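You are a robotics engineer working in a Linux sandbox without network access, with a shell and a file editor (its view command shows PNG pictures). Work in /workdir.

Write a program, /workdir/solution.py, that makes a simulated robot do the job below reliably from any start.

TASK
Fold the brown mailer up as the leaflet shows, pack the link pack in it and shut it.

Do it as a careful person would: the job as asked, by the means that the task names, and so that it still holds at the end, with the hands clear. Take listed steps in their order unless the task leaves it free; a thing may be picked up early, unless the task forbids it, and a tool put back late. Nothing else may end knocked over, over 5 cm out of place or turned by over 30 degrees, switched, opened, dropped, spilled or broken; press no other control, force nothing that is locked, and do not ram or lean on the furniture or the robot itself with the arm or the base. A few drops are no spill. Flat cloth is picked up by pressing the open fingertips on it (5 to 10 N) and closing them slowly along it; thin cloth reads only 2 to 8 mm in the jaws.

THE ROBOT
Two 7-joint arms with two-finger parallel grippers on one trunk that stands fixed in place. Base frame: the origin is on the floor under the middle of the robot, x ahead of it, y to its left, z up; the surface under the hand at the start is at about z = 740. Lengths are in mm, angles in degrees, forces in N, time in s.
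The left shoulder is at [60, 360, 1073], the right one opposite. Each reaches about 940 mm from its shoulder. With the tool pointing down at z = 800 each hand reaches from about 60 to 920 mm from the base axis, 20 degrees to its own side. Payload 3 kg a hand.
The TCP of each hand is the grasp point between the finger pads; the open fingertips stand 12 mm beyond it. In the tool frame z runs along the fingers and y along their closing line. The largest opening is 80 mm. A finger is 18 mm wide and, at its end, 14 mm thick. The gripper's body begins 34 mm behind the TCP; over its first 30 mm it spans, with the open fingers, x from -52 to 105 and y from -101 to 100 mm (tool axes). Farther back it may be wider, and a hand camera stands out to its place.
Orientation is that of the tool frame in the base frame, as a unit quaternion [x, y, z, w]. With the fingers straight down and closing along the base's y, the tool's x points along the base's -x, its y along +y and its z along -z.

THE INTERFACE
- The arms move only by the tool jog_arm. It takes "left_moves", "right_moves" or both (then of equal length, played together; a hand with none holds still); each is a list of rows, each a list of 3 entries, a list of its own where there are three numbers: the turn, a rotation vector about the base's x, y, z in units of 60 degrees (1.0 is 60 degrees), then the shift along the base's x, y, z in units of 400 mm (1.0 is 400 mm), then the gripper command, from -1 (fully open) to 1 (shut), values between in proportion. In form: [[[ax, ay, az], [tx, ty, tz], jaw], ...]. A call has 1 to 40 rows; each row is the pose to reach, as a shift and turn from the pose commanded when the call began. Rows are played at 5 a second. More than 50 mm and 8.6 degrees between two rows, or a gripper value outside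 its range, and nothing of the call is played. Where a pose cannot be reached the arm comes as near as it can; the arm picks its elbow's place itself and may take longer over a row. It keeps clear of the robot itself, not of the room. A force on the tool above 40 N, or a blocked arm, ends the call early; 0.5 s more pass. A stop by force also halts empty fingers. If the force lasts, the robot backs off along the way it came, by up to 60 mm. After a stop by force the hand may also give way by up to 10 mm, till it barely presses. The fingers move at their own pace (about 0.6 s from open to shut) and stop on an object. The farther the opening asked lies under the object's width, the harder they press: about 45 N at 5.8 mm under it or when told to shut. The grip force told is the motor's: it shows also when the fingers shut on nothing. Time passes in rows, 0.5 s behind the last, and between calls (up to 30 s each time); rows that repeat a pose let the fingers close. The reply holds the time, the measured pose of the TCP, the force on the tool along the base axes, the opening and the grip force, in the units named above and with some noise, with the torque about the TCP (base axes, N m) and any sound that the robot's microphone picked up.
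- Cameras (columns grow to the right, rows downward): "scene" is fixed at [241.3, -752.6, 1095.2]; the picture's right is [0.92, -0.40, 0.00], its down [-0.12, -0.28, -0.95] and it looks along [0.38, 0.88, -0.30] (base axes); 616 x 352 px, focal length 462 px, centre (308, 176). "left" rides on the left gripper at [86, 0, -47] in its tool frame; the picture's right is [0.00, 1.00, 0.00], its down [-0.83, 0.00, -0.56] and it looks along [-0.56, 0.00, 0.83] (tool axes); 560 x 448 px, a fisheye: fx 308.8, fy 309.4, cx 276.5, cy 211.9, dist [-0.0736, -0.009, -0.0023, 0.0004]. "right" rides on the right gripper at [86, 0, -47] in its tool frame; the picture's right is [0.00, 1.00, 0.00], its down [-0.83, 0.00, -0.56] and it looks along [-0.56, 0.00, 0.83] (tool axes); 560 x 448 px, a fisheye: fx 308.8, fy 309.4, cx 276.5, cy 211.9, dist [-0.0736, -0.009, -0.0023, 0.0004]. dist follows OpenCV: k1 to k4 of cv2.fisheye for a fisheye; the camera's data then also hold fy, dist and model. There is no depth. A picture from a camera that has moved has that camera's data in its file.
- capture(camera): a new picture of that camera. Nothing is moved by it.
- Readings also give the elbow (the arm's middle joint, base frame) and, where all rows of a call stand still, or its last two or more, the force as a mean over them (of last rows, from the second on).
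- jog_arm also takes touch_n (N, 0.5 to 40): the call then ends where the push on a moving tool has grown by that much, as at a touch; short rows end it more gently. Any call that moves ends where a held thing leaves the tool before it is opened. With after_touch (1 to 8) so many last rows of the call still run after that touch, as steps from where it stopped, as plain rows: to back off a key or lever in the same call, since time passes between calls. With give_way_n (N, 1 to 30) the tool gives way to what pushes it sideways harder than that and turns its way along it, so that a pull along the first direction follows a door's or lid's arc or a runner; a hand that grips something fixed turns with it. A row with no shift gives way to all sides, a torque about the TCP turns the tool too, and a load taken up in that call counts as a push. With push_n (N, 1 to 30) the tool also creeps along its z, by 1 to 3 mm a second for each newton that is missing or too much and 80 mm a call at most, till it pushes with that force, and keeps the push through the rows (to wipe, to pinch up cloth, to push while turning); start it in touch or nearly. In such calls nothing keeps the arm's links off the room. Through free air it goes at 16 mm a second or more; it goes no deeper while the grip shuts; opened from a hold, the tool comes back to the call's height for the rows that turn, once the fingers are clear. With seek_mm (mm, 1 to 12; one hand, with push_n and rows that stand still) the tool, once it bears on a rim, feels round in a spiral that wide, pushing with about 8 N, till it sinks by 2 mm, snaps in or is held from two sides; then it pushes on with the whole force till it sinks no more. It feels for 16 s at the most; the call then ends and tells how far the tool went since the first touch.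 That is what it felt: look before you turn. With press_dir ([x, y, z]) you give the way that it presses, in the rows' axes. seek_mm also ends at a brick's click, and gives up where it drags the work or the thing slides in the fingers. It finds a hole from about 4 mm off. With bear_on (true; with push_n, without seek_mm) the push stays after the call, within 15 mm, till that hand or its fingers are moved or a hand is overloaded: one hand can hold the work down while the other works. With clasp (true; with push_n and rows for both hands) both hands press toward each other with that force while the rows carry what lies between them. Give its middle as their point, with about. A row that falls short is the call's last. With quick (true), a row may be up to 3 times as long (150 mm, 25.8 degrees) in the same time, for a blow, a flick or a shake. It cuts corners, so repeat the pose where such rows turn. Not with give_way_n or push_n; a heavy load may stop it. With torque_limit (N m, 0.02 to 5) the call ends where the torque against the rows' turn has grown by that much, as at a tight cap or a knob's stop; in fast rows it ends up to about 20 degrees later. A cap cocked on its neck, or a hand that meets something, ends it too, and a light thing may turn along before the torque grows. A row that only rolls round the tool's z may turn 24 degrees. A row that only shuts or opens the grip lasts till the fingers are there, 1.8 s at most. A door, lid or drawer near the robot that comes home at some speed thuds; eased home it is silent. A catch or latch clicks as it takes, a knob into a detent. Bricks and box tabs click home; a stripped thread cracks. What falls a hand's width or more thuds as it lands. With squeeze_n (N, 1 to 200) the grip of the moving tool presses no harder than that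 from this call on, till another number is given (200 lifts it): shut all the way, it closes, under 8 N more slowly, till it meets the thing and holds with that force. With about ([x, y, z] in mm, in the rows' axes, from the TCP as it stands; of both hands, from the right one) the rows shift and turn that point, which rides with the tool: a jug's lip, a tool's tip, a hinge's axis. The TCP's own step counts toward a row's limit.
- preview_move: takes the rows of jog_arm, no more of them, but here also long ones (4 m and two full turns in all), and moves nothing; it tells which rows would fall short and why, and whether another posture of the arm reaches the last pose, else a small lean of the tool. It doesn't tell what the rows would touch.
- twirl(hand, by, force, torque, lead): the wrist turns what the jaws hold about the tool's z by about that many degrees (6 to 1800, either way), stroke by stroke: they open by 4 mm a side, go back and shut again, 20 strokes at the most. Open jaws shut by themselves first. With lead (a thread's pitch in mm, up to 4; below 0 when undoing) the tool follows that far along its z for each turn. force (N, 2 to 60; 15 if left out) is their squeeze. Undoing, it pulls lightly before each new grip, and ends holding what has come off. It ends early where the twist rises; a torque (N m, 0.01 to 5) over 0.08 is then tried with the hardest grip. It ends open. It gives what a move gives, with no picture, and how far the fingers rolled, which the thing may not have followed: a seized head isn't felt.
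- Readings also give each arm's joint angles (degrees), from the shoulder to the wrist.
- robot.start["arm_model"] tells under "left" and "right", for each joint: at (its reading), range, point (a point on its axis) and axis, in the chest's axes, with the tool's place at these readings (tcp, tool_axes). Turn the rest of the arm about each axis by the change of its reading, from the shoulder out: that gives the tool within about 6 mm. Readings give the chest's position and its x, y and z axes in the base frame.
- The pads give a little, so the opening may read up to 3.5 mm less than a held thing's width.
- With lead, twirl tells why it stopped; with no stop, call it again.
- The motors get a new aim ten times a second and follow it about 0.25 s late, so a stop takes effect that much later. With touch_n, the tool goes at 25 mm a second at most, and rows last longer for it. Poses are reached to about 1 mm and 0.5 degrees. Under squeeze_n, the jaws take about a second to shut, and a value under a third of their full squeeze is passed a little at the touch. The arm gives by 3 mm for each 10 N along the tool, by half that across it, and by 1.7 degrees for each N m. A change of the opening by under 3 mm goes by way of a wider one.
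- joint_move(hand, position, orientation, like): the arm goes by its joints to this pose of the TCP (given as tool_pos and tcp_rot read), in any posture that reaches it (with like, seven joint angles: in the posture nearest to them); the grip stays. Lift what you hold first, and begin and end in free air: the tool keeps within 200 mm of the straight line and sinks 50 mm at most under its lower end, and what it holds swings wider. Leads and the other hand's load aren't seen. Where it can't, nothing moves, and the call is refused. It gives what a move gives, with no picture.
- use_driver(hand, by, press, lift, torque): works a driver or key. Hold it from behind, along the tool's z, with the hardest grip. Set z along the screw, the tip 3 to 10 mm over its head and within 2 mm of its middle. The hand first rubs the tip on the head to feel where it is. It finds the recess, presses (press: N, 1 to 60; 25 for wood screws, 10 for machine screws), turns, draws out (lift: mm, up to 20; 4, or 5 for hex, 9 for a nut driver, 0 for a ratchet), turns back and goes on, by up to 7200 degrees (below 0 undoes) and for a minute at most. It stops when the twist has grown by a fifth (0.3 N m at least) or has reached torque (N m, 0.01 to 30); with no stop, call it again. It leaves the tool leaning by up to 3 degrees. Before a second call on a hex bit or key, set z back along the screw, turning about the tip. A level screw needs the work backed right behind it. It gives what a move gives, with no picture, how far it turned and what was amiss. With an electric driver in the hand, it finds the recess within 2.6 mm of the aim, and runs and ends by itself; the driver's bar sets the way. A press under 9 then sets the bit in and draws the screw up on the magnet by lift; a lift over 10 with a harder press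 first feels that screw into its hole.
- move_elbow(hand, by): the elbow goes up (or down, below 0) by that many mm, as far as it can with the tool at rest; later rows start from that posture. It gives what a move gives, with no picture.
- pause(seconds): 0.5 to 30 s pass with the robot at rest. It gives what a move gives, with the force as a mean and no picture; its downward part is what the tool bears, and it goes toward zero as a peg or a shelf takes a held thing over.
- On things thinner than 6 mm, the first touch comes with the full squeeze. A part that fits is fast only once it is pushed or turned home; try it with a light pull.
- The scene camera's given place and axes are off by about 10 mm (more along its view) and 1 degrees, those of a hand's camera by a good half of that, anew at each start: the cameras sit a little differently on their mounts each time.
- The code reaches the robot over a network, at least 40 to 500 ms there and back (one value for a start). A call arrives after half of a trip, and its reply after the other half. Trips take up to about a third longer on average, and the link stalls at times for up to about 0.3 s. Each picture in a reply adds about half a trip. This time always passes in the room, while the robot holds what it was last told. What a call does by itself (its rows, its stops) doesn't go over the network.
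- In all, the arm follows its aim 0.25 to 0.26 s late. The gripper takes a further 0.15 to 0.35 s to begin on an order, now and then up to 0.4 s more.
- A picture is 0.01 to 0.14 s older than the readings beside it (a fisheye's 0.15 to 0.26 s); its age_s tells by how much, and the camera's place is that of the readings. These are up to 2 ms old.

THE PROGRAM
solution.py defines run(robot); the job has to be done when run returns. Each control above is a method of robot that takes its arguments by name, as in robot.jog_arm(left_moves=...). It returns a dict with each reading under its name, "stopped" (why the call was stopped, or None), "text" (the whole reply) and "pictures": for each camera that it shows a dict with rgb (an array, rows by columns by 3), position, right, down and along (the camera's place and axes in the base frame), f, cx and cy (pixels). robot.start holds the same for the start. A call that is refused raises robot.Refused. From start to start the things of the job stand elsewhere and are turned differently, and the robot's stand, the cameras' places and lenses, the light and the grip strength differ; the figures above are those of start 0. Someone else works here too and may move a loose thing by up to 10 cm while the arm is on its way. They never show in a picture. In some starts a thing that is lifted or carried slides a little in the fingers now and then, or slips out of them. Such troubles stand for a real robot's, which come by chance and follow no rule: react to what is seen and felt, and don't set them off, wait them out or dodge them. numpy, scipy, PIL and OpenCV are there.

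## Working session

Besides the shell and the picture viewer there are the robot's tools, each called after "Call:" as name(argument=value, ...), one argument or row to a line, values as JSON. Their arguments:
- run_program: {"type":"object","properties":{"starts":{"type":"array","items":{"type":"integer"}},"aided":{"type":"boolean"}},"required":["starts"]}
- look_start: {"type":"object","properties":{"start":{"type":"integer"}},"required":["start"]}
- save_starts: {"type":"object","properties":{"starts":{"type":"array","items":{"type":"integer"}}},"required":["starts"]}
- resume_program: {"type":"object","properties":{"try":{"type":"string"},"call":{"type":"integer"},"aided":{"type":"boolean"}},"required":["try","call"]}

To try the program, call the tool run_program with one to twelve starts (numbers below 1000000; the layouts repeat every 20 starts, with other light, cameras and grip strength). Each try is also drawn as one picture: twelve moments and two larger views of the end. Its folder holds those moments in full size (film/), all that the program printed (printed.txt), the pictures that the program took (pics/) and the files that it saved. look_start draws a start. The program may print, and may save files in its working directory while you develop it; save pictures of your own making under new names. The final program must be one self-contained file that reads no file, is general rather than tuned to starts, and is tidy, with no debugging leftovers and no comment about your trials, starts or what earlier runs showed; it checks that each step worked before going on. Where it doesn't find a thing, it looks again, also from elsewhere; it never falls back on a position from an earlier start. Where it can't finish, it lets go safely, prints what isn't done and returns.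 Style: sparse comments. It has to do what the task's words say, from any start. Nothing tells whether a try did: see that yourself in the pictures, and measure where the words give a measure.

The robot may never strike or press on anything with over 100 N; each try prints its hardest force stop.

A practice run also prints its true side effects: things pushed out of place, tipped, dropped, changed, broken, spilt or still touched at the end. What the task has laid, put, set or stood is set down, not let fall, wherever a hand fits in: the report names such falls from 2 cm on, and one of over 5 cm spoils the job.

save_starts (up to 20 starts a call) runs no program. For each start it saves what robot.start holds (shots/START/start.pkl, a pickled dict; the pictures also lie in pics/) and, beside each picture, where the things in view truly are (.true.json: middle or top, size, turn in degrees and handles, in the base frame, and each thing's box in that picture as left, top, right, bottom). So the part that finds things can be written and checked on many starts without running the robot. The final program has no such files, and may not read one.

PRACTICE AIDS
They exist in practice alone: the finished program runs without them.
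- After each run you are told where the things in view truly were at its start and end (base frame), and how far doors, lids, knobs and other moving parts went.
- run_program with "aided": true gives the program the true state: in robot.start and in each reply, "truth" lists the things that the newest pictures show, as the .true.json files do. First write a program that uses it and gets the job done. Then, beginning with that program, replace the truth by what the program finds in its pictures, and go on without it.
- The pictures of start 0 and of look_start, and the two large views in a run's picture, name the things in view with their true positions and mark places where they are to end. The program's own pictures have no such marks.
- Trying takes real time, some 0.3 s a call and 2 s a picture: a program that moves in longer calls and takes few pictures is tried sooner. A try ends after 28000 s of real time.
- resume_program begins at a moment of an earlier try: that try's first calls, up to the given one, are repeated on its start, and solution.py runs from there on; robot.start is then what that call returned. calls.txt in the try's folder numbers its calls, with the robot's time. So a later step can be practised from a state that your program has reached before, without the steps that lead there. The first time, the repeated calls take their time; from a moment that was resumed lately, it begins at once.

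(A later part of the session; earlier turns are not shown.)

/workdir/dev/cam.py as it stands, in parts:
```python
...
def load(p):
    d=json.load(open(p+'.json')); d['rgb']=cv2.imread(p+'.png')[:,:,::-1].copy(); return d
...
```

View /workdir/dev/t.png

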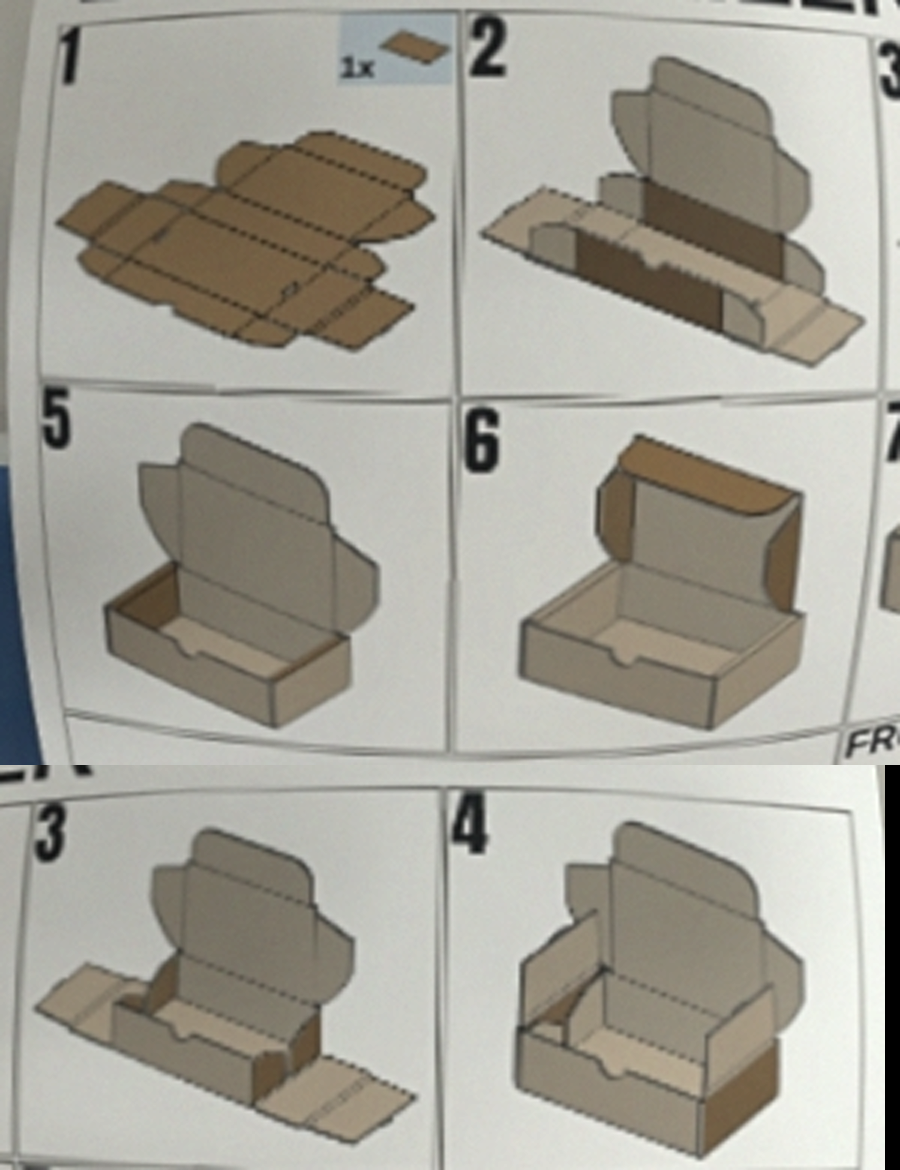

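View /workdir/dev/t2.png

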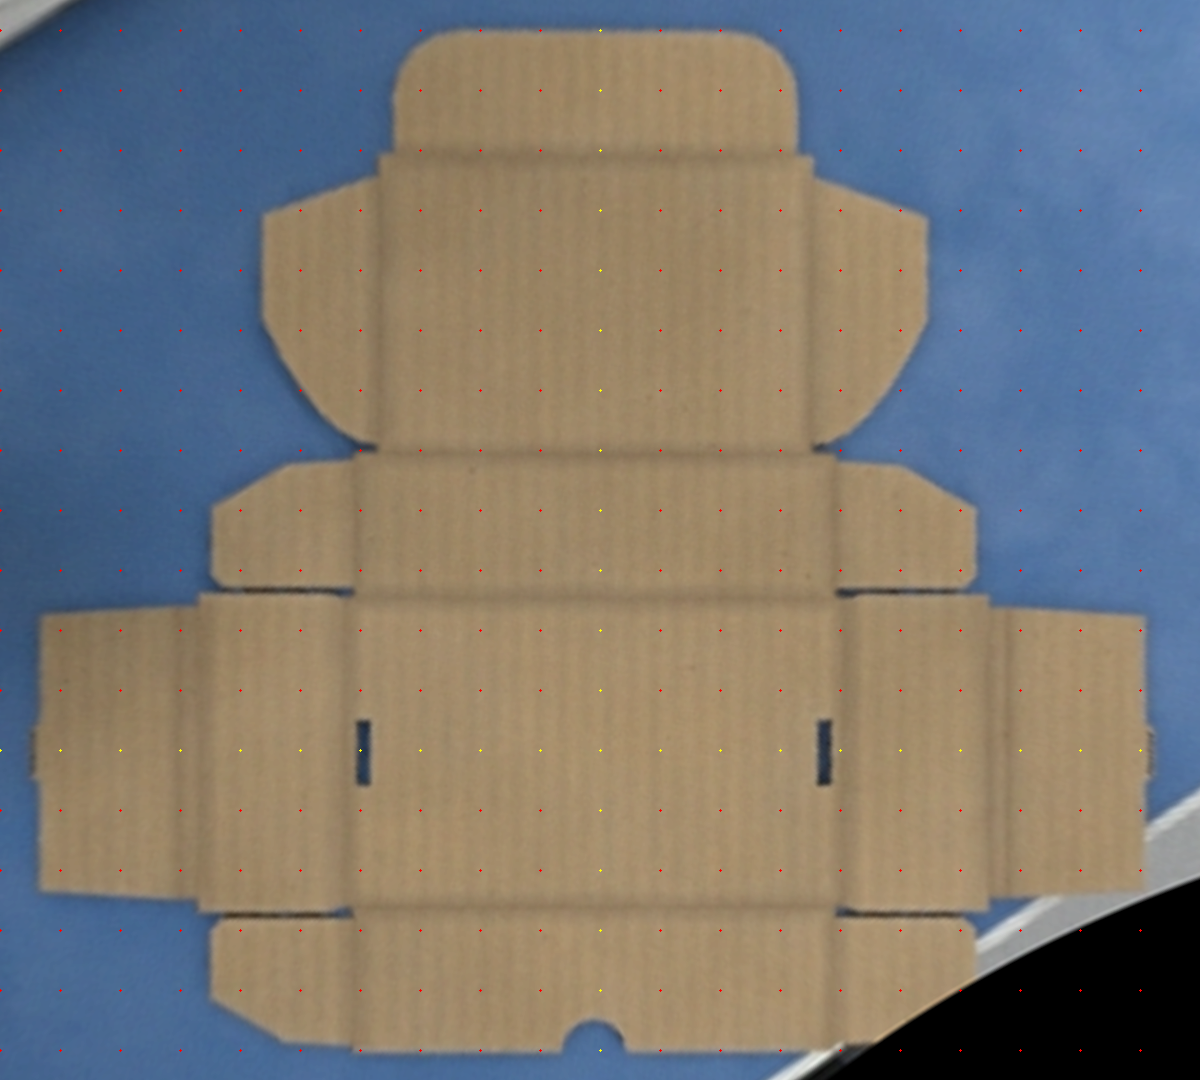

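```bash
cd /workdir
cat > dev/lib0.py <<'E'
import numpy as np, cv2, pickle, json
from scipy.spatial.transform import Rotation as Rot, Slerp
HANDS=('left','right')
def V(*a): return np.array(a,float)
def unit(v): v=np.asarray(v,float); return v/np.linalg.norm(v)
def frame(z, y):
    z=unit(z); y=np.array(y,float); y=unit(y-z*(y@z))
    return Rot.from_matrix(np.column_stack([np.cross(y,z),y,z]))
def rot(ax,deg): return Rot.from_rotvec(unit(ax)*np.radians(deg))
def lean(az,tilt):
    "camera side (tool +x) faces azimuth az; fingers point that way by tilt"
    a,t=np.radians([az,tilt]); d=V(np.cos(a),np.sin(a),0)
    z=d*np.sin(t)+V(0,0,-np.cos(t)); x=d*np.cos(t)+V(0,0,np.sin(t))
    return Rot.from_matrix(np.column_stack([x,np.cross(z,x),z]))
LOG=open('log.txt','w')
def log(*a):
    LOG.write(' '.join(str(np.round(x,1).tolist()) if isinstance(x,np.ndarray) else (f'{x:.1f}' if isinstance(x,float) else str(x)) for x in a)+'\n'); LOG.flush()
class Bot:
    def __init__(s,robot):
        s.robot=robot; s.r=robot.start; s.cmd={}; s.n=0; s.hist=[]
        for h in HANDS: s.sync(h); 
        s.w={h:(80. if s.r[h+'_grip_width']>78 else 0. if s.r[h+'_grasp_force']>5 else s.r[h+'_grip_width']) for h in HANDS}
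        s.keep('start')
    def keep(s,tag):
        s.hist.append({**{k:v for k,v in s.r.items() if k not in('pictures','text')},'tag':tag}); pickle.dump(s.hist,open('hist.pkl','wb'))
    def pose(s,h): return V(*s.r[h+'_tool_pos']),Rot.from_quat(s.r[h+'_tcp_rot'])
    def force(s,h): return V(*s.r[h+'_ft_force'])
    def sync(s,h): s.cmd[h]=s.pose(h)
    def call(s,name,**kw):
        s.r=getattr(s.robot,name)(**kw); s.n+=1; s.keep(name)
        if s.r['stopped']: log('  stopped',s.n,s.r['stopped'])
        for l in s.r['text'].split('\n'):
            if not l.startswith(('time','left','right','chest','truth')): log('  text',s.n,l[:300])
        return s.r
    def line(s,h,way,step=40,turn=8):
        out=[]; p0,R0=s.cmd[h]; w=s.w[h]
        for q in way:
            p,R=np.array(q[0],float),q[1]; w=q[2] if len(q)>2 else w
            rv=(R*R0.inv()).as_rotvec()
            n=int(max(np.linalg.norm(p-p0)/step,np.degrees(np.linalg.norm(rv))/turn)+0.999) or 1
            out+=[(p0+(p-p0)*k/n,Rot.from_rotvec(rv*k/n)*R0,w) for k in range(1,n+1)]
            p0,R0=p,R
        return out
    def play(s,paths,**kw):
        n=max(map(len,paths.values())); paths={h:P+[P[-1]]*(n-len(P)) for h,P in paths.items()}
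        for i in range(0,n,40):
            a={}
            for h,P in paths.items():
                p0,R0=s.cmd[h]
                a[h+'_moves']=[[((R*R0.inv()).as_rotvec(degrees=True)/60).tolist(),((p-p0)/400).tolist(),float(np.clip(1-w/40,-1,1))] for p,R,w in P[i:i+40]]
            r=s.call('jog_arm',**a,**kw)
            for h,P in paths.items():
                p,R,w=P[i:i+40][-1]; s.cmd[h]=(p,R); s.w[h]=w
                if r['stopped']: s.sync(h)
            if r['stopped']: break
        return r
    def go(s,h,*way,step=40,turn=8,**kw): return s.play({h:s.line(h,way,step,turn)},**kw)
    def both(s,L,R,step=40,turn=8,**kw): return s.play({'left':s.line('left',L,step,turn),'right':s.line('right',R,step,turn)},**kw)
    def shift(s,h,d,**kw): return s.go(h,(s.cmd[h][0]+d,s.cmd[h][1]),**kw)
    def grip(s,h,w,**kw): return s.go(h,(*s.cmd[h],w),**kw)
    def look(s,c='scene'): return s.call('capture',camera=c)
    def truth(s):
        t=s.r.get('truth') or []
        if isinstance(t,dict): t=t.get('things',[])
        return {x['name'].replace('brown mailer ',''):x for x in t}
    def angles(s): return ' '.join(f"{''.join(w[0] for w in k.split()) if k not in('left lid wing','right lid wing') else k[0]+'W'}={v['now']:.0f}" for k,v in sorted(s.truth().items()) if 'now' in v and abs(v['now'])>0.9)
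    def show(s,tag,*hs):
        m=s.truth().get('brown mailer',{})
        log(s.n,tag,*[x for h in hs for x in (h[0],s.pose(h)[0],'err',s.pose(h)[0]-s.cmd[h][0],'F',s.force(h),'w',s.r[h+'_grip_width'])],'|',s.angles(),'|',m.get('centre'),m.get('yaw'),m.get('tilt'))
E
cat > dev/e1.py <<'E'
def run(robot):
    b=Bot(robot)
    log(str(robot.start['truth'])[:300])
    # photograph the right hand with the left camera
    P=V(480,-40,900)
    b.both([(V(480,250,1000),lean(180,0),80)],[(P,lean(180,0),30)])
    b.go('left',(V(480,200,950),lean(90,0)))
    def cam(c,look):
        look=unit(look); R=frame(look,[1,0,0])*Rot.from_euler('y',34.2,degrees=True)
        return (np.array(c)-R.apply([86,0,-47]),R)
    R=lean(90,-78)
    log(robot.preview_move(left_moves=[[((R*b.cmd['left'][1].inv()).as_rotvec(degrees=True)/60).tolist(),[0,0,0],-1]])['text'][:400])
    b.go('left',(V(480,200,950),lean(180,0)))
    b.go('left',(V(480,200,950),lean(270,0)))
    b.go('left',(V(480,130,850),lean(270,50)))
    b.go('right',(V(480,-40,1000),lean(180,0),30))
    b.go('left',(V(480,130,870),lean(270,85)))
    b.show('a','left','right'); b.look('left')
    for az in (135,90,45,0):
        b.go('right',(V(480,-10,970),lean(az,0),30)); b.show('a','left','right');b.look('left')
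    b.go('right',(V(480,60,985),lean(90,60),30)); b.look('left');b.look('right')
    b.go('right',(V(480,60,985),lean(90,60),0));  b.look('left')
    b.look()
E
cat > mk <<'E'
#!/bin/sh
cd /workdir; for f in "$@"; do cat dev/$f.py; done > solution.py; python3 -m py_compile solution.py
E
chmod +x mk; ./mk lib0 e1
```

```text
(no output)
```

Call:
run_program(
  starts=[19],
  aided=true,
)

```text
start 19: the program ran to its end; ended at 32 s after 23 calls; force stops 0; side effects: none; picture: runs/004_start19/film.png
truly, at the start (base frame, mm): brown mailer middle [479.0, 0.0, 741.0], turned 94.0 degrees; link pack middle [473.0, 294.0, 755.0], turned -28.0 degrees; brown mailer inside top [475.0, 0.0, 743.0], turned 94.0 degrees; brown mailer left front ear middle [560.0, -97.0, 741.0], turned to -0.0 degrees (shut 90.0, open 0.0); brown mailer left outer wall middle [487.0, -107.0, 741.0], turned to -0.0 degrees (shut 90.0, open 0.0); brown mailer left wall top middle [489.0, -135.0, 741.0], turned to -0.0 degrees (shut 90.0, open 0.0); brown mailer left inner wall middle [490.0, -161.0, 741.0], turned to 0.0 degrees (shut 90.0, open 0.0); brown mailer front wall middle [554.0, 5.0, 741.0], turned to 0.0 degrees (shut 90.0, open 0.0); brown mailer left back ear middle [412.0, -107.0, 741.0], turned to 0.0 degrees (shut 90.0, open 0.0); brown mailer back wall middle [404.0, -5.0, 741.0], turned to -0.0 degrees (shut 90.0, open 0.0); brown mailer left lid wing middle [335.0, -99.0, 741.0], turned to 0.0 degrees (shut 90.0, open 0.0); brown mailer right inner wall middle [468.0, 161.0, 741.0], turned to 0.0 degrees (shut 90.0, open 0.0); brown mailer right front ear middle [547.0, 107.0, 741.0], turned to -0.0 degrees (shut 90.0, open 0.0); brown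 mailer right outer wall middle [472.0, 107.0, 741.0], turned to -0.0 degrees (shut 90.0, open 0.0); brown mailer lid middle [330.0, -10.0, 741.0], turned to -0.0 degrees (shut 90.0, open 0.0); leaflet middle [816.0, -56.0, 873.0], turned -99.0 degrees
truly, at the end (base frame, mm): brown mailer middle [479.0, 0.0, 741.0], turned 94.0 degrees; link pack middle [473.0, 294.0, 755.0], turned -28.0 degrees; brown mailer inside top [475.0, 0.0, 743.0], turned 94.0 degrees; brown mailer right wall top middle [470.0, 135.0, 741.0], turned to -0.0 degrees (shut 90.0, open 0.0); brown mailer right outer wall middle [472.0, 107.0, 741.0], turned to -0.0 degrees (shut 90.0, open 0.0); brown mailer right inner wall middle [468.0, 161.0, 741.0], turned to 0.0 degrees (shut 90.0, open 0.0); brown mailer right front ear middle [547.0, 107.0, 741.0], turned to -0.0 degrees (shut 90.0, open 0.0); brown mailer right back ear middle [399.0, 97.0, 741.0], turned to 0.0 degrees (shut 90.0, open 0.0); brown mailer front wall middle [554.0, 5.0, 741.0], turned to 0.0 degrees (shut 90.0, open 0.0); brown mailer back wall middle [404.0, -5.0, 741.0], turned to -0.0 degrees (shut 90.0, open 0.0); brown mailer right lid wing middle [323.0, 79.0, 741.0], turned to 0.0 degrees (shut 90.0, open 0.0); brown mailer lid middle [330.0, -10.0, 741.0], turned to -0.0 degrees (shut 90.0, open 0.0); brown mailer left outer wall middle [487.0, -107.0, 741.0], turned to -0.0 degrees (shut 90.0, open 0.0); brown mailer left front ear middle [560.0, -97.0, 741.0], turned to -0.0 degrees (shut 90.0, open 0.0); brown mailer left back ear middle [412.0, -107.0, 741.0], turned to 0.0 degrees (shut 90.0, open 0.0); brown mailer tuck flap middle [260.0, -15.0, 741.0], turned to -0.0 degrees (shut 90.0, open 0.0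)
truly, parts that move: brown mailer left front ear turns from 90 (shut) to 0 (open) degrees: -0 at the start, -0 to -0 on the way, -0 at the end; brown mailer left outer wall turns from 90 (shut) to 0 (open) degrees: -0 at the start, -0 to -0 on the way, -0 at the end; brown mailer left wall top turns from 90 (shut) to 0 (open) degrees: -0 at the start, -0 to -0 on the way, -0 at the end; brown mailer left inner wall turns from 90 (shut) to 0 (open) degrees: 0 at the start, 0 to 0 on the way, 0 at the end; brown mailer front wall turns from 90 (shut) to 0 (open) degrees: 0 at the start, 0 to 0 on the way, 0 at the end; brown mailer left back ear turns from 90 (shut) to 0 (open) degrees: 0 at the start, 0 to 0 on the way, 0 at the end; brown mailer back wall turns from 90 (shut) to 0 (open) degrees: -0 at the start, -0 to -0 on the way, -0 at the end; brown mailer left lid wing turns from 90 (shut) to 0 (open) degrees: 0 at the start, 0 to 0 on the way, 0 at the end
```

```bash
cd /workdir; cat > mont <<'E'
#!/usr/bin/env python3
import sys,glob,cv2,numpy as np,os
run=sorted(glob.glob('/workdir/runs/*'))[-1] if sys.argv[1]=='-' else glob.glob('/workdir/runs/'+sys.argv[1]+'*')[0]
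pat=sys.argv[2]; cols=int(sys.argv[3]); sc=float(sys.argv[4]) if len(sys.argv)>4 else 1
f=[x for x in sorted(glob.glob(run+'/'+pat)) if '/000_' not in x and not x.endswith('json')]
if len(sys.argv)>5: f=eval('f['+sys.argv[5]+']')
crop=eval(sys.argv[6]) if len(sys.argv)>6 else None
im=[cv2.imread(x) for x in f]
if crop: im=[i[crop[1]:crop[3],crop[0]:crop[2]] for i in im]
H=max(i.shape[0] for i in im); W=max(i.shape[1] for i in im); out=[]
for x,i in zip(f,im):
    o=np.zeros((H,W,3),np.uint8); o[:i.shape[0],:i.shape[1]]=np.clip(i*min(2,230/np.percentile(i,99)),0,255)
    o=cv2.resize(o,None,fx=sc,fy=sc,interpolation=cv2.INTER_AREA if sc<1 else cv2.INTER_CUBIC); cv2.putText(o,os.path.basename(x)[:-4],(3,14),0,.5,(0,255,255),1); out.append(o)
while len(out)%cols: out.append(out[0]*0)
cv2.imwrite('/workdir/dev/t.png',np.vstack([np.hstack(out[i:i+cols]) for i in range(0,len(out),cols)]))
print(run,len(f))
E
chmod +x mont; cat runs/004*/log.txt; ./mont - 'pics/*' 3 1; ls runs/004*/film
```

```text
[{'name': 'brown mailer', 'centre': [479.0, 0.0, 741.0], 'size': [166.0, 103.0, 3.0], 'yaw': 94.0, 'tilt': 0, 'foot_top_z': [740.0, 743.0]}, {'name': 'link pack', 'centre': [473.0, 294.0, 755.0], 'size': [95.0, 52.0, 30.0], 'yaw': -28.0, 'tilt': 0, 'foot_top_z': [740.0, 770.0]}, {'name': 'brown mail
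every row is in reach
7 a l [479.8, 129.9, 869.6] err [-0.2, -0.1, -0.4] F [-0.7, 0.0, 0.4] w 79.9 r [480.0, -40.9, 998.8] err [0.0, -0.9, -1.2] F [-0.6, 0.0, 0.4] w 30.0 |  | [479.0, 0.0, 741.0] 94.0 0
  text 8 taken
9 a l [479.8, 129.9, 869.6] err [-0.2, -0.1, -0.4] F [0.1, 0.5, 0.4] w 79.9 r [480.7, -10.3, 968.7] err [0.7, -0.3, -1.3] F [-0.7, -0.8, 0.2] w 30.0 |  | [479.0, 0.0, 741.0] 94.0 0
  text 10 taken
11 a l [479.9, 129.9, 869.5] err [-0.1, -0.1, -0.5] F [0.1, 0.4, 0.5] w 79.9 r [480.2, -10.4, 969.7] err [0.2, -0.4, -0.3] F [0.3, 0.3, 0.3] w 30.0 |  | [479.0, 0.0, 741.0] 94.0 0
  text 12 taken
13 a l [479.8, 130.0, 869.5] err [-0.2, 0.0, -0.5] F [-1.1, -0.1, -0.2] w 79.9 r [480.1, -9.9, 970.4] err [0.1, 0.1, 0.4] F [0.3, -0.4, -0.9] w 30.0 |  | [479.0, 0.0, 741.0] 94.0 0
  text 14 taken
15 a l [479.8, 129.9, 869.5] err [-0.2, -0.1, -0.5] F [-0.4, -0.4, 0.7] w 79.9 r [480.4, -11.9, 970.0] err [0.4, -1.9, 0.0] F [-0.4, 0.2, 0.1] w 30.0 |  | [479.0, 0.0, 741.0] 94.0 0
  text 16 taken
  text 18 taken
  text 19 taken
  text 21 taken
  text 22 taken
/workdir/runs/004_start19 9
00_0s.png
01_8s.png
02_8s.png
03_13s.png
04_19s.png
05_19s.png
06_24s.png
07_24s.png
08_29s.png
09_31s.png
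10_31s.png
11_32s.png
```

View /workdir/dev/t.png

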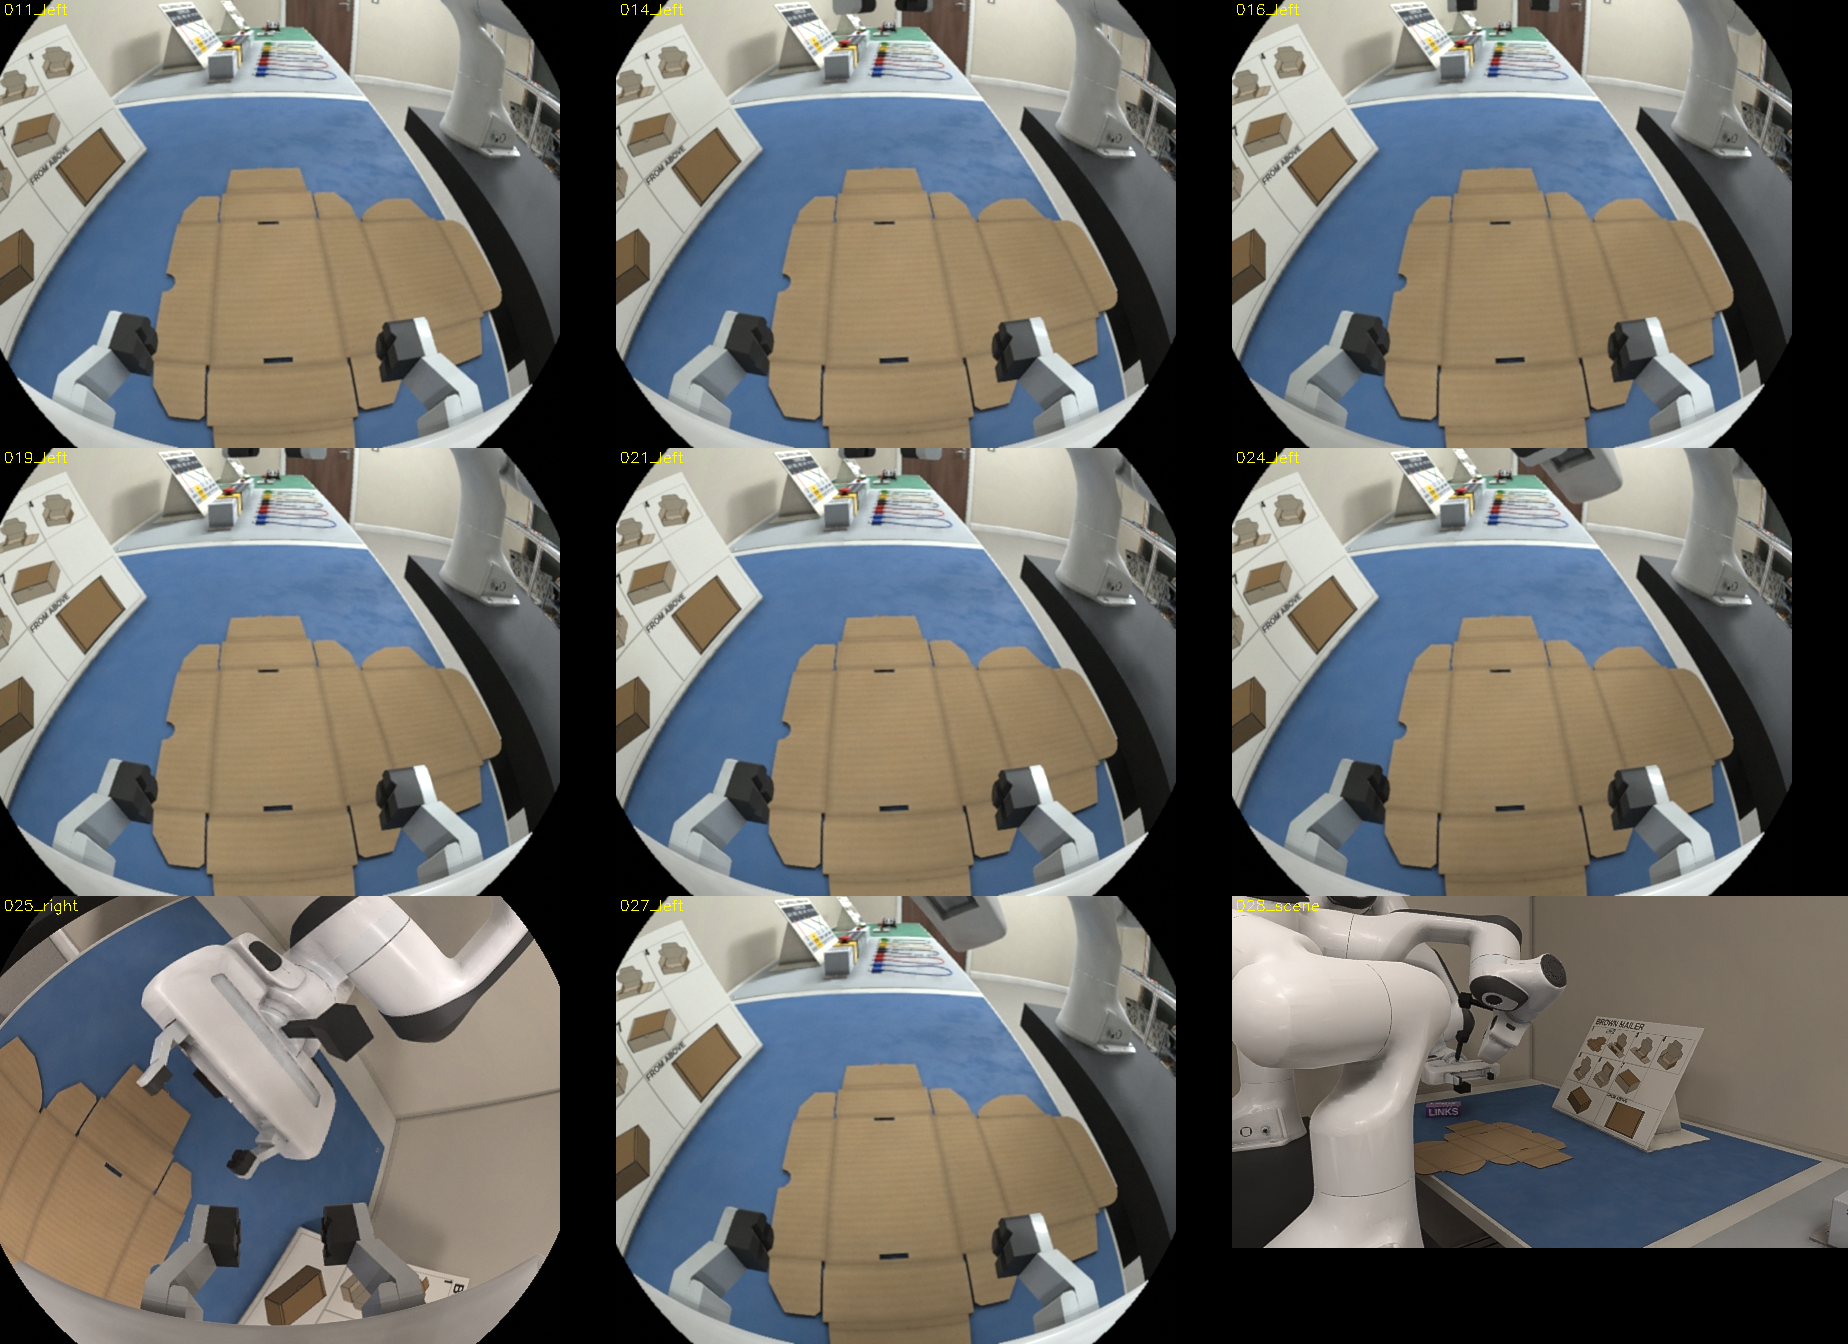

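```bash
cd /workdir; sed -i "s/'truth')): log/'truth','taken')): log/" dev/lib0.py; cat > dev/bl.py <<'E'
class Blank:
    def __init__(s,b):
        m=b.truth()['brown mailer']; s.c=V(m['centre'][0],m['centre'][1],740); s.yaw=m['yaw']; s.R=rot([0,0,1],s.yaw)
    def p(s,x,y=None,z=None): return s.c+s.R.apply(x if y is None else V(x,y,z))
    def d(s,x,y,z): return s.R.apply(V(x,y,z))
    def lean(s,az,t): return lean(s.yaw+az,t)
    def inv(s,p): return s.R.inv().apply(p-s.c)
def tip(p,R,off=(0,0,12),*w): return (p-R.apply(off),R,*w)
def still(b,h,n=4): return b.play({h:[(*b.cmd[h],b.w[h])]*n})
E
cat > dev/e2.py <<'E'
def run(robot):
    b=Bot(robot); B=Blank(b)
    b.both([(V(480,250,1000),lean(180,0),80)],[(V(480,-100,950),lean(180,0),30)])
    b.go('left',(V(480,200,950),lean(270,0)),(V(480,130,870),lean(270,65)))
    for az in (180,90):
        b.go('right',(V(480,20 if az==180 else 45,790),lean(az,0) if az==180 else lean(90,35),30)); b.look('left')
    b.go('right',(V(480,-100,900),lean(180,0),0))
    R=B.lean(180,35)
    b.go('left',tip(B.p(130,0,60),R,(-9,0,12),70),tip(B.p(130,0,10),R,(-9,0,12),70))
    b.shift('left',V(0,0,-15),touch_n=3,step=2); b.show('touch','left')
    b.shift('left',V(0,0,-4),step=2); still(b,'left'); b.show('press','left')
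    R=B.lean(90,0)
    b.go('right',tip(B.p(-30,-115,60),R),tip(B.p(-30,-115,5),R))
    b.shift('right',V(0,0,-10),touch_n=2,step=1); b.show('table','right')
    p=b.cmd['right'][0].copy(); b.shift('right',V(0,0,0.8)); still(b,'right'); b.show('up','right')
    b.shift('right',B.d(0,12,0),touch_n=3,step=1); still(b,'right');b.show('edge','right','left'); log(B.inv(b.pose('right')[0]))
    b.look('right')
    p0=b.cmd['right'][0]+B.d(0,0.7,0)
    for a in (0,4,8,15,25,35,45):
        t=np.radians(a)
        b.go('right',(p0+B.d(0,48*(1-np.cos(t)),48*np.sin(t)),R),step=2); still(b,'right'); b.show(f'lift {a}','right')
    b.look('left')
    b.shift('right',B.d(0,-25,0),step=4); b.show('rel','right')
    for t in (1,5,20):
        b.call('pause',seconds=t); b.show('wait')
    b.look('left')
E
./mk lib0 bl e2
```

```text
(no output)
```

Call:
run_program(
  starts=[19],
  aided=true,
)

```text
start 19: the program ran to its end; ended at 85 s after 38 calls; force stops 0; side effects: mailer right side is still touched; picture: runs/005_start19/film.png
truly, at the start (base frame, mm): brown mailer middle [479.0, 0.0, 741.0], turned 94.0 degrees; link pack middle [473.0, 294.0, 755.0], turned -28.0 degrees; brown mailer inside top [475.0, 0.0, 743.0], turned 94.0 degrees; brown mailer left front ear middle [560.0, -97.0, 741.0], turned to -0.0 degrees (shut 90.0, open 0.0); brown mailer left outer wall middle [487.0, -107.0, 741.0], turned to -0.0 degrees (shut 90.0, open 0.0); brown mailer left wall top middle [489.0, -135.0, 741.0], turned to -0.0 degrees (shut 90.0, open 0.0); brown mailer left inner wall middle [490.0, -161.0, 741.0], turned to 0.0 degrees (shut 90.0, open 0.0); brown mailer front wall middle [554.0, 5.0, 741.0], turned to 0.0 degrees (shut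 90.0, open 0.0); brown mailer left back ear middle [412.0, -107.0, 741.0], turned to 0.0 degrees (shut 90.0, open 0.0); brown mailer back wall middle [404.0, -5.0, 741.0], turned to -0.0 degrees (shut 90.0, open 0.0); brown mailer left lid wing middle [335.0, -99.0, 741.0], turned to 0.0 degrees (shut 90.0, open 0.0); brown mailer right inner wall middle [468.0, 161.0, 741.0], turned to 0.0 degrees (shut 90.0, open 0.0); brown mailer right front ear middle [547.0, 107.0, 741.0], turned to -0.0 degrees (shut 90.0, open 0.0); brown mailer right outer wall middle [472.0, 107.0, 741.0], turned to -0.0 degrees (shut 90.0, open 0.0); brown mailer lid middle [330.0, -10.0, 741.0], turned to -0.0 degrees (shut 90.0, open 0.0); leaflet middle [816.0, -56.0, 873.0], turned -99.0 degrees
truly, at the end (base frame, mm): brown mailer middle [475.0, 1.0, 742.0], turned 92.0 degrees; link pack middle [473.0, 294.0, 755.0], turned -28.0 degrees; brown mailer inside top [471.0, 1.0, 743.0], turned 92.0 degrees; brown mailer right wall top middle [470.0, 136.0, 742.0], turned to 0.6 degrees (shut 90.0, open 0.0); brown mailer right outer wall middle [471.0, 109.0, 741.0], turned to -0.0 degrees (shut 90.0, open 0.0); brown mailer right inner wall middle [469.0, 163.0, 742.0], turned to -0.0 degrees (shut 90.0, open 0.0); brown mailer front wall middle [550.0, 4.0, 741.0], turned to 0.0 degrees (shut 90.0, open 0.0); brown mailer right front ear middle [545.0, 106.0, 742.0], turned to 0.0 degrees (shut 90.0, open 0.0); brown mailer right back ear middle [397.0, 100.0, 742.0], turned to -0.0 degrees (shut 90.0, open 0.0); brown mailer left front ear middle [553.0, -98.0, 742.0], turned to 0.0 degrees (shut 90.0, open 0.0); brown mailer back wall middle [399.0, -2.0, 742.0], turned to -0.0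 degrees (shut 90.0, open 0.0); brown mailer left outer wall middle [479.0, -106.0, 742.0], turned to 0.0 degrees (shut 90.0, open 0.0); brown mailer right lid wing middle [321.0, 84.0, 742.0], turned to 0.0 degrees (shut 90.0, open 0.0); brown mailer left wall top middle [480.0, -133.0, 742.0], turned to -0.0 degrees (shut 90.0, open 0.0); brown mailer left inner wall middle [481.0, -160.0, 742.0], turned to -0.0 degrees (shut 90.0, open 0.0); brown mailer lid middle [326.0, -5.0, 741.0], turned to 0.0 degrees (shut 90.0, open 0.0)
truly, parts that move: brown mailer left front ear turns from 90 (shut) to 0 (open) degrees: -0 at the start, -0 to -0 on the way, 0 at the end; brown mailer left outer wall turns from 90 (shut) to 0 (open) degrees: -0 at the start, -0 to -0 on the way, 0 at the end; brown mailer left wall top turns from 90 (shut) to 0 (open) degrees: -0 at the start, -0 to -0 on the way, -0 at the end; brown mailer left inner wall turns from 90 (shut) to 0 (open) degrees: 0 at the start, 0 to 0 on the way, -0 at the end; brown mailer front wall turns from 90 (shut) to 0 (open) degrees: 0 at the start, 0 to 0 on the way, 0 at the end; brown mailer left back ear turns from 90 (shut) to 0 (open) degrees: 0 at the start, 0 to 0 on the way, 0 at the end; brown mailer back wall turns from 90 (shut) to 0 (open) degrees: -0 at the start, -0 to -0 on the way, -0 at the end; brown mailer left lid wing turns from 90 (shut) to 0 (open) degrees: 0 at the start, 0 to 0 on the way, 0 at the end
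```

```bash
cd /workdir; cat $(ls -d runs/*|tail -1)/log.txt; ./mont - 'pics/*' 3 1
```

```text
  stopped 9 stopped in row 6 (left hand): the force on the tool changed by as much as was asked; the commanded pose now lies on the row's line, as far along as the tool got
  text 9 stopped in row 6 (left hand): the force on the tool changed by as much as was asked; the commanded pose now lies on the row's line, as far along as the tool got
9 touch l [470.1, 129.5, 758.2] err [0.0, 0.0, 0.0] F [-0.1, 1.3, 0.2] w 70.2 |  | [479.0, 0.0, 742.0] 94.0 0
11 press l [470.1, 129.4, 757.8] err [0.0, -0.1, 3.6] F [-2.2, 0.4, 11.9] w 70.1 |  | [479.0, 0.0, 741.0] 94.0 0
  stopped 13 stopped in row 7 (right hand): the force on the tool changed by as much as was asked; the commanded pose now lies on the row's line, as far along as the tool got
  text 13 stopped in row 7 (right hand): the force on the tool changed by as much as was asked; the commanded pose now lies on the row's line, as far along as the tool got
13 table r [596.0, -22.1, 752.4] err [0.0, 0.0, 0.0] F [-1.4, -0.4, 0.4] w 0.0 |  | [479.0, 0.0, 742.0] 94.0 0
15 up r [595.9, -22.1, 752.5] err [-0.1, 0.0, -0.7] F [-0.6, -0.2, 0.2] w 0.0 |  | [479.0, 0.0, 742.0] 94.0 0
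  stopped 16 stopped in row 11 (right hand): the force on the tool changed by as much as was asked; the commanded pose now lies on the row's line, as far along as the tool got
  text 16 stopped in row 11 (right hand): the force on the tool changed by as much as was asked; the commanded pose now lies on the row's line, as far along as the tool got
17 edge r [586.5, -22.8, 752.3] err [0.1, 0.0, 0.0] F [-0.4, 0.7, 0.4] w 0.0 l [470.2, 129.6, 758.2] err [0.1, 0.1, 4.0] F [0.0, 0.8, -0.7] w 70.2 |  | [475.0, 1.0, 742.0] 92.0 0
[-30.2, -105.6, 12.3]
20 lift 0 r [586.5, -22.8, 752.3] err [0.8, 0.0, 0.0] F [0.4, 0.2, 0.2] w 0.0 |  | [475.0, 1.0, 742.0] 92.0 0
22 lift 4 r [585.7, -22.4, 755.0] err [0.1, 0.5, -0.6] F [-0.8, 0.6, -0.9] w 0.0 |  | [475.0, 1.0, 742.0] 92.0 0
24 lift 8 r [585.6, -22.4, 759.0] err [0.4, 0.5, 0.0] F [-0.3, 0.0, -0.9] w 0.0 |  | [475.0, 1.0, 742.0] 92.0 0
26 lift 15 r [584.2, -23.7, 764.2] err [0.1, -0.7, -0.5] F [-0.4, 0.3, -0.3] w 0.0 |  | [475.0, 1.0, 742.0] 92.0 0
28 lift 25 r [581.5, -23.0, 773.2] err [0.3, 0.2, 0.6] F [-0.8, -0.4, 0.2] w 0.0 |  | [475.0, 1.0, 742.0] 92.0 0
30 lift 35 r [577.3, -23.1, 779.7] err [0.3, 0.4, -0.1] F [0.2, -0.6, -0.3] w 0.0 |  | [475.0, 1.0, 742.0] 92.0 0
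32 lift 45 r [571.9, -23.6, 785.8] err [0.2, 0.2, -0.4] F [-0.1, 0.4, -0.9] w 0.0 |  | [475.0, 1.0, 742.0] 92.0 0
34 rel r [596.9, -22.4, 785.9] err [0.3, -0.3, -0.3] F [0.7, -0.3, 0.5] w 0.0 |  | [475.0, 1.0, 742.0] 92.0 0
35 wait |  | [475.0, 1.0, 742.0] 92.0 0
36 wait |  | [475.0, 1.0, 742.0] 92.0 0
37 wait |  | [475.0, 1.0, 742.0] 92.0 0
/workdir/runs/005_start19 5
```

View /workdir/dev/t.png

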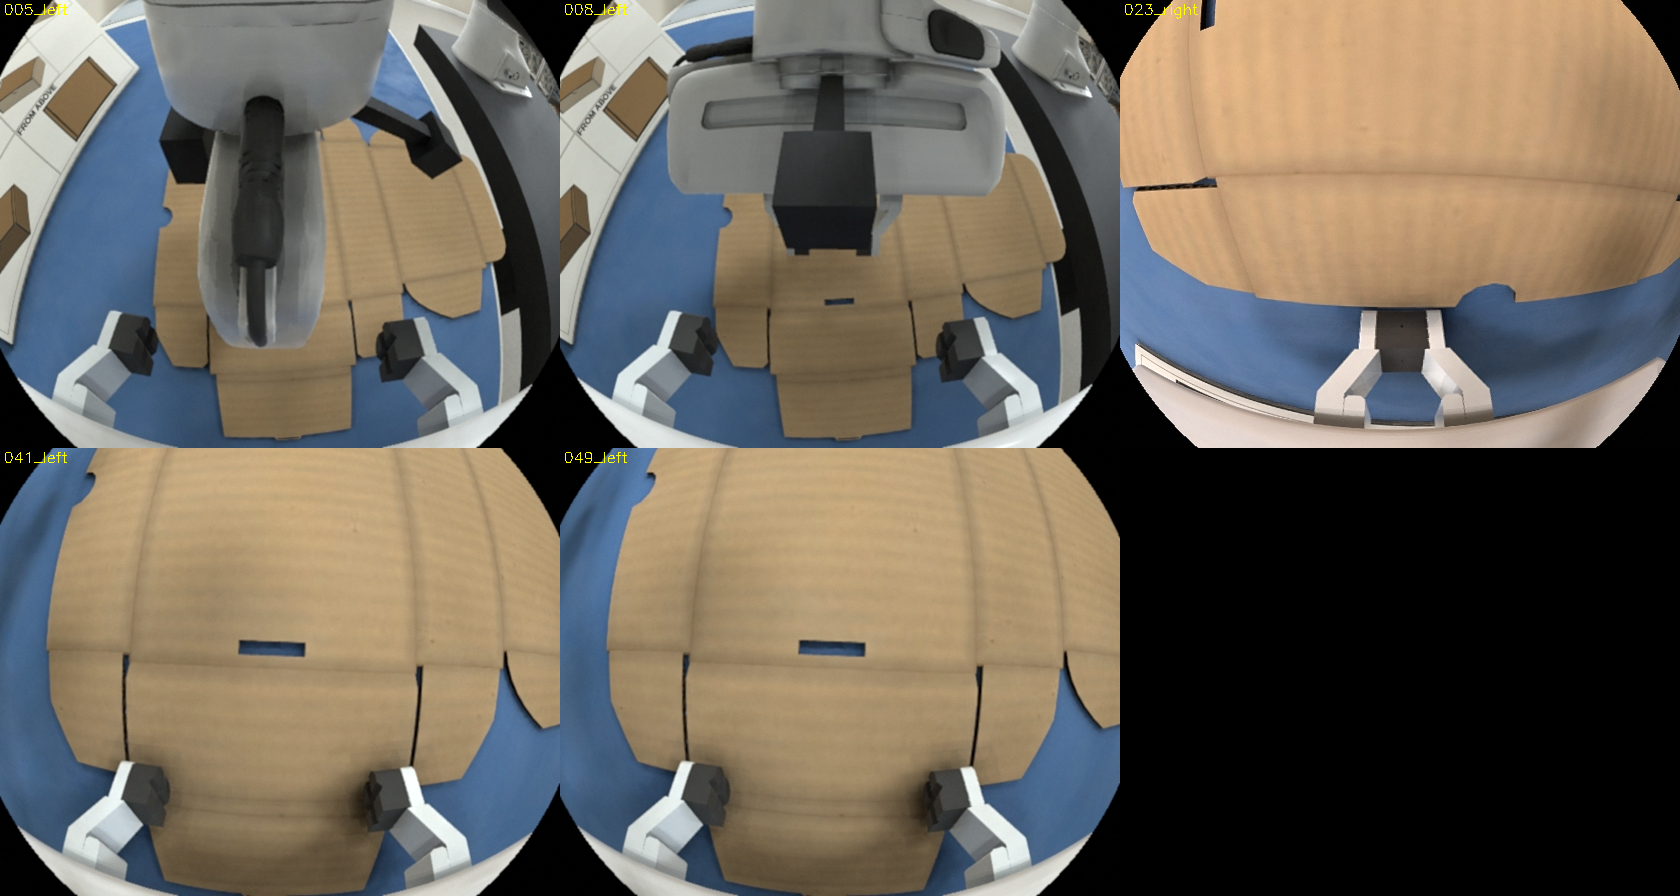

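```bash
cd /workdir; python3 -c "
import pickle,glob
H=pickle.load(open(sorted(glob.glob('runs/*'))[-1]+'/hist.pkl','rb'))
for i in range(9,18): print(i,H[i]['left_tool_pos'],H[i]['left_ft_force'],H[i]['right_tool_pos'],H[i]['right_ft_force'])
"
python3 - <<'E'
import re
s=open('/workdir/dev/lib0.py').read()
s=s.replace("""        if s.r['stopped']: log('  stopped',s.n,s.r['stopped'])\n""","").replace("log('  text',s.n,l[:300])","log('  text',s.n,l.replace('; the commanded pose now lies on the row\\'s line, as far along as the tool got','').replace('the force on the tool changed by as much as was asked','touch')[:300])")
open('/workdir/dev/lib0.py','w').write(s)
E
cat >> dev/bl.py <<'E'
def hold(b,h,n=20):
    b.shift(h,V(0,0,-15),touch_n=3,step=2)
    b.play({h:[(*b.cmd[h],b.w[h])]*5},push_n=n,bear_on=True,press_dir=[0,0,-1]); b.show('hold',h); b.sync(h)
E
cat > dev/e2.py <<'E'
def run(robot):
    b=Bot(robot); B=Blank(b)
    b.both([(V(480,250,1000),lean(180,0),80)],[(V(480,-100,950),lean(180,0),0)])
    R=B.lean(180,35)
    b.go('left',tip(B.p(130,0,60),R,(-9,0,12),70),tip(B.p(130,0,10),R,(-9,0,12),70))
    hold(b,'left')
    R=B.lean(90,0)
    b.go('right',tip(B.p(-30,-115,60),R),tip(B.p(-30,-115,5),R))
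    b.shift('right',V(0,0,-10),touch_n=2,step=1); b.show('table','right','left')
    p=b.cmd['right'][0].copy(); b.shift('right',V(0,0,0.8)); still(b,'right'); b.show('up','right')
    b.shift('right',B.d(0,12,0),touch_n=3,step=1); still(b,'right');b.show('edge','right','left'); log(B.inv(b.pose('right')[0]))
    p0=b.cmd['right'][0]+B.d(0,1,0)
    for a in (0,4,8,15,25,35,45):
        t=np.radians(a)
        b.go('right',(p0+B.d(0,48*(1-np.cos(t)),48*np.sin(t)),R),step=2); still(b,'right'); b.show(f'lift {a}','right')
    b.look('left')
    b.shift('right',B.d(0,-25,0),step=4); b.show('rel','right')
    for t in (1,5,20):
        b.call('pause',seconds=t); b.show('wait','left')
    b.look('left')
E
./mk lib0 bl e2; echo 'cat $(ls -d /workdir/runs/*|tail -1)/log.txt' > lg; chmod +x lg
```

```text
9 [470.1, 129.5, 758.2] [-0.1, 1.3, 0.2] [479.8, -100.3, 899.8] [0.5, 0.4, 0.3]
10 [470.1, 129.4, 757.9] [-2.1, -0.2, 10.6] [479.6, -100.3, 899.9] [0.6, -0.5, 0.0]
11 [470.1, 129.4, 757.8] [-2.2, 0.4, 11.9] [479.6, -100.3, 899.9] [-1.2, -0.4, -0.5]
12 [470.2, 129.4, 757.8] [-2.9, 0.3, 12.1] [596.2, -22.0, 758.0] [0.1, -0.7, 0.1]
13 [470.1, 129.6, 758.1] [-0.4, 1.0, 1.2] [596.0, -22.1, 752.4] [-1.4, -0.4, 0.4]
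14 [470.1, 129.6, 758.2] [-0.8, -0.1, 1.1] [595.9, -22.1, 752.5] [1.0, -0.4, 0.8]
15 [470.2, 129.5, 758.1] [0.2, 0.0, 0.7] [595.9, -22.1, 752.5] [-0.6, -0.2, 0.2]
16 [470.2, 129.6, 758.2] [0.1, -0.1, 1.1] [586.4, -22.8, 752.3] [0.1, 0.3, -0.8]
17 [470.2, 129.6, 758.2] [0.0, 0.8, -0.7] [586.5, -22.8, 752.3] [-0.4, 0.7, 0.4]
```

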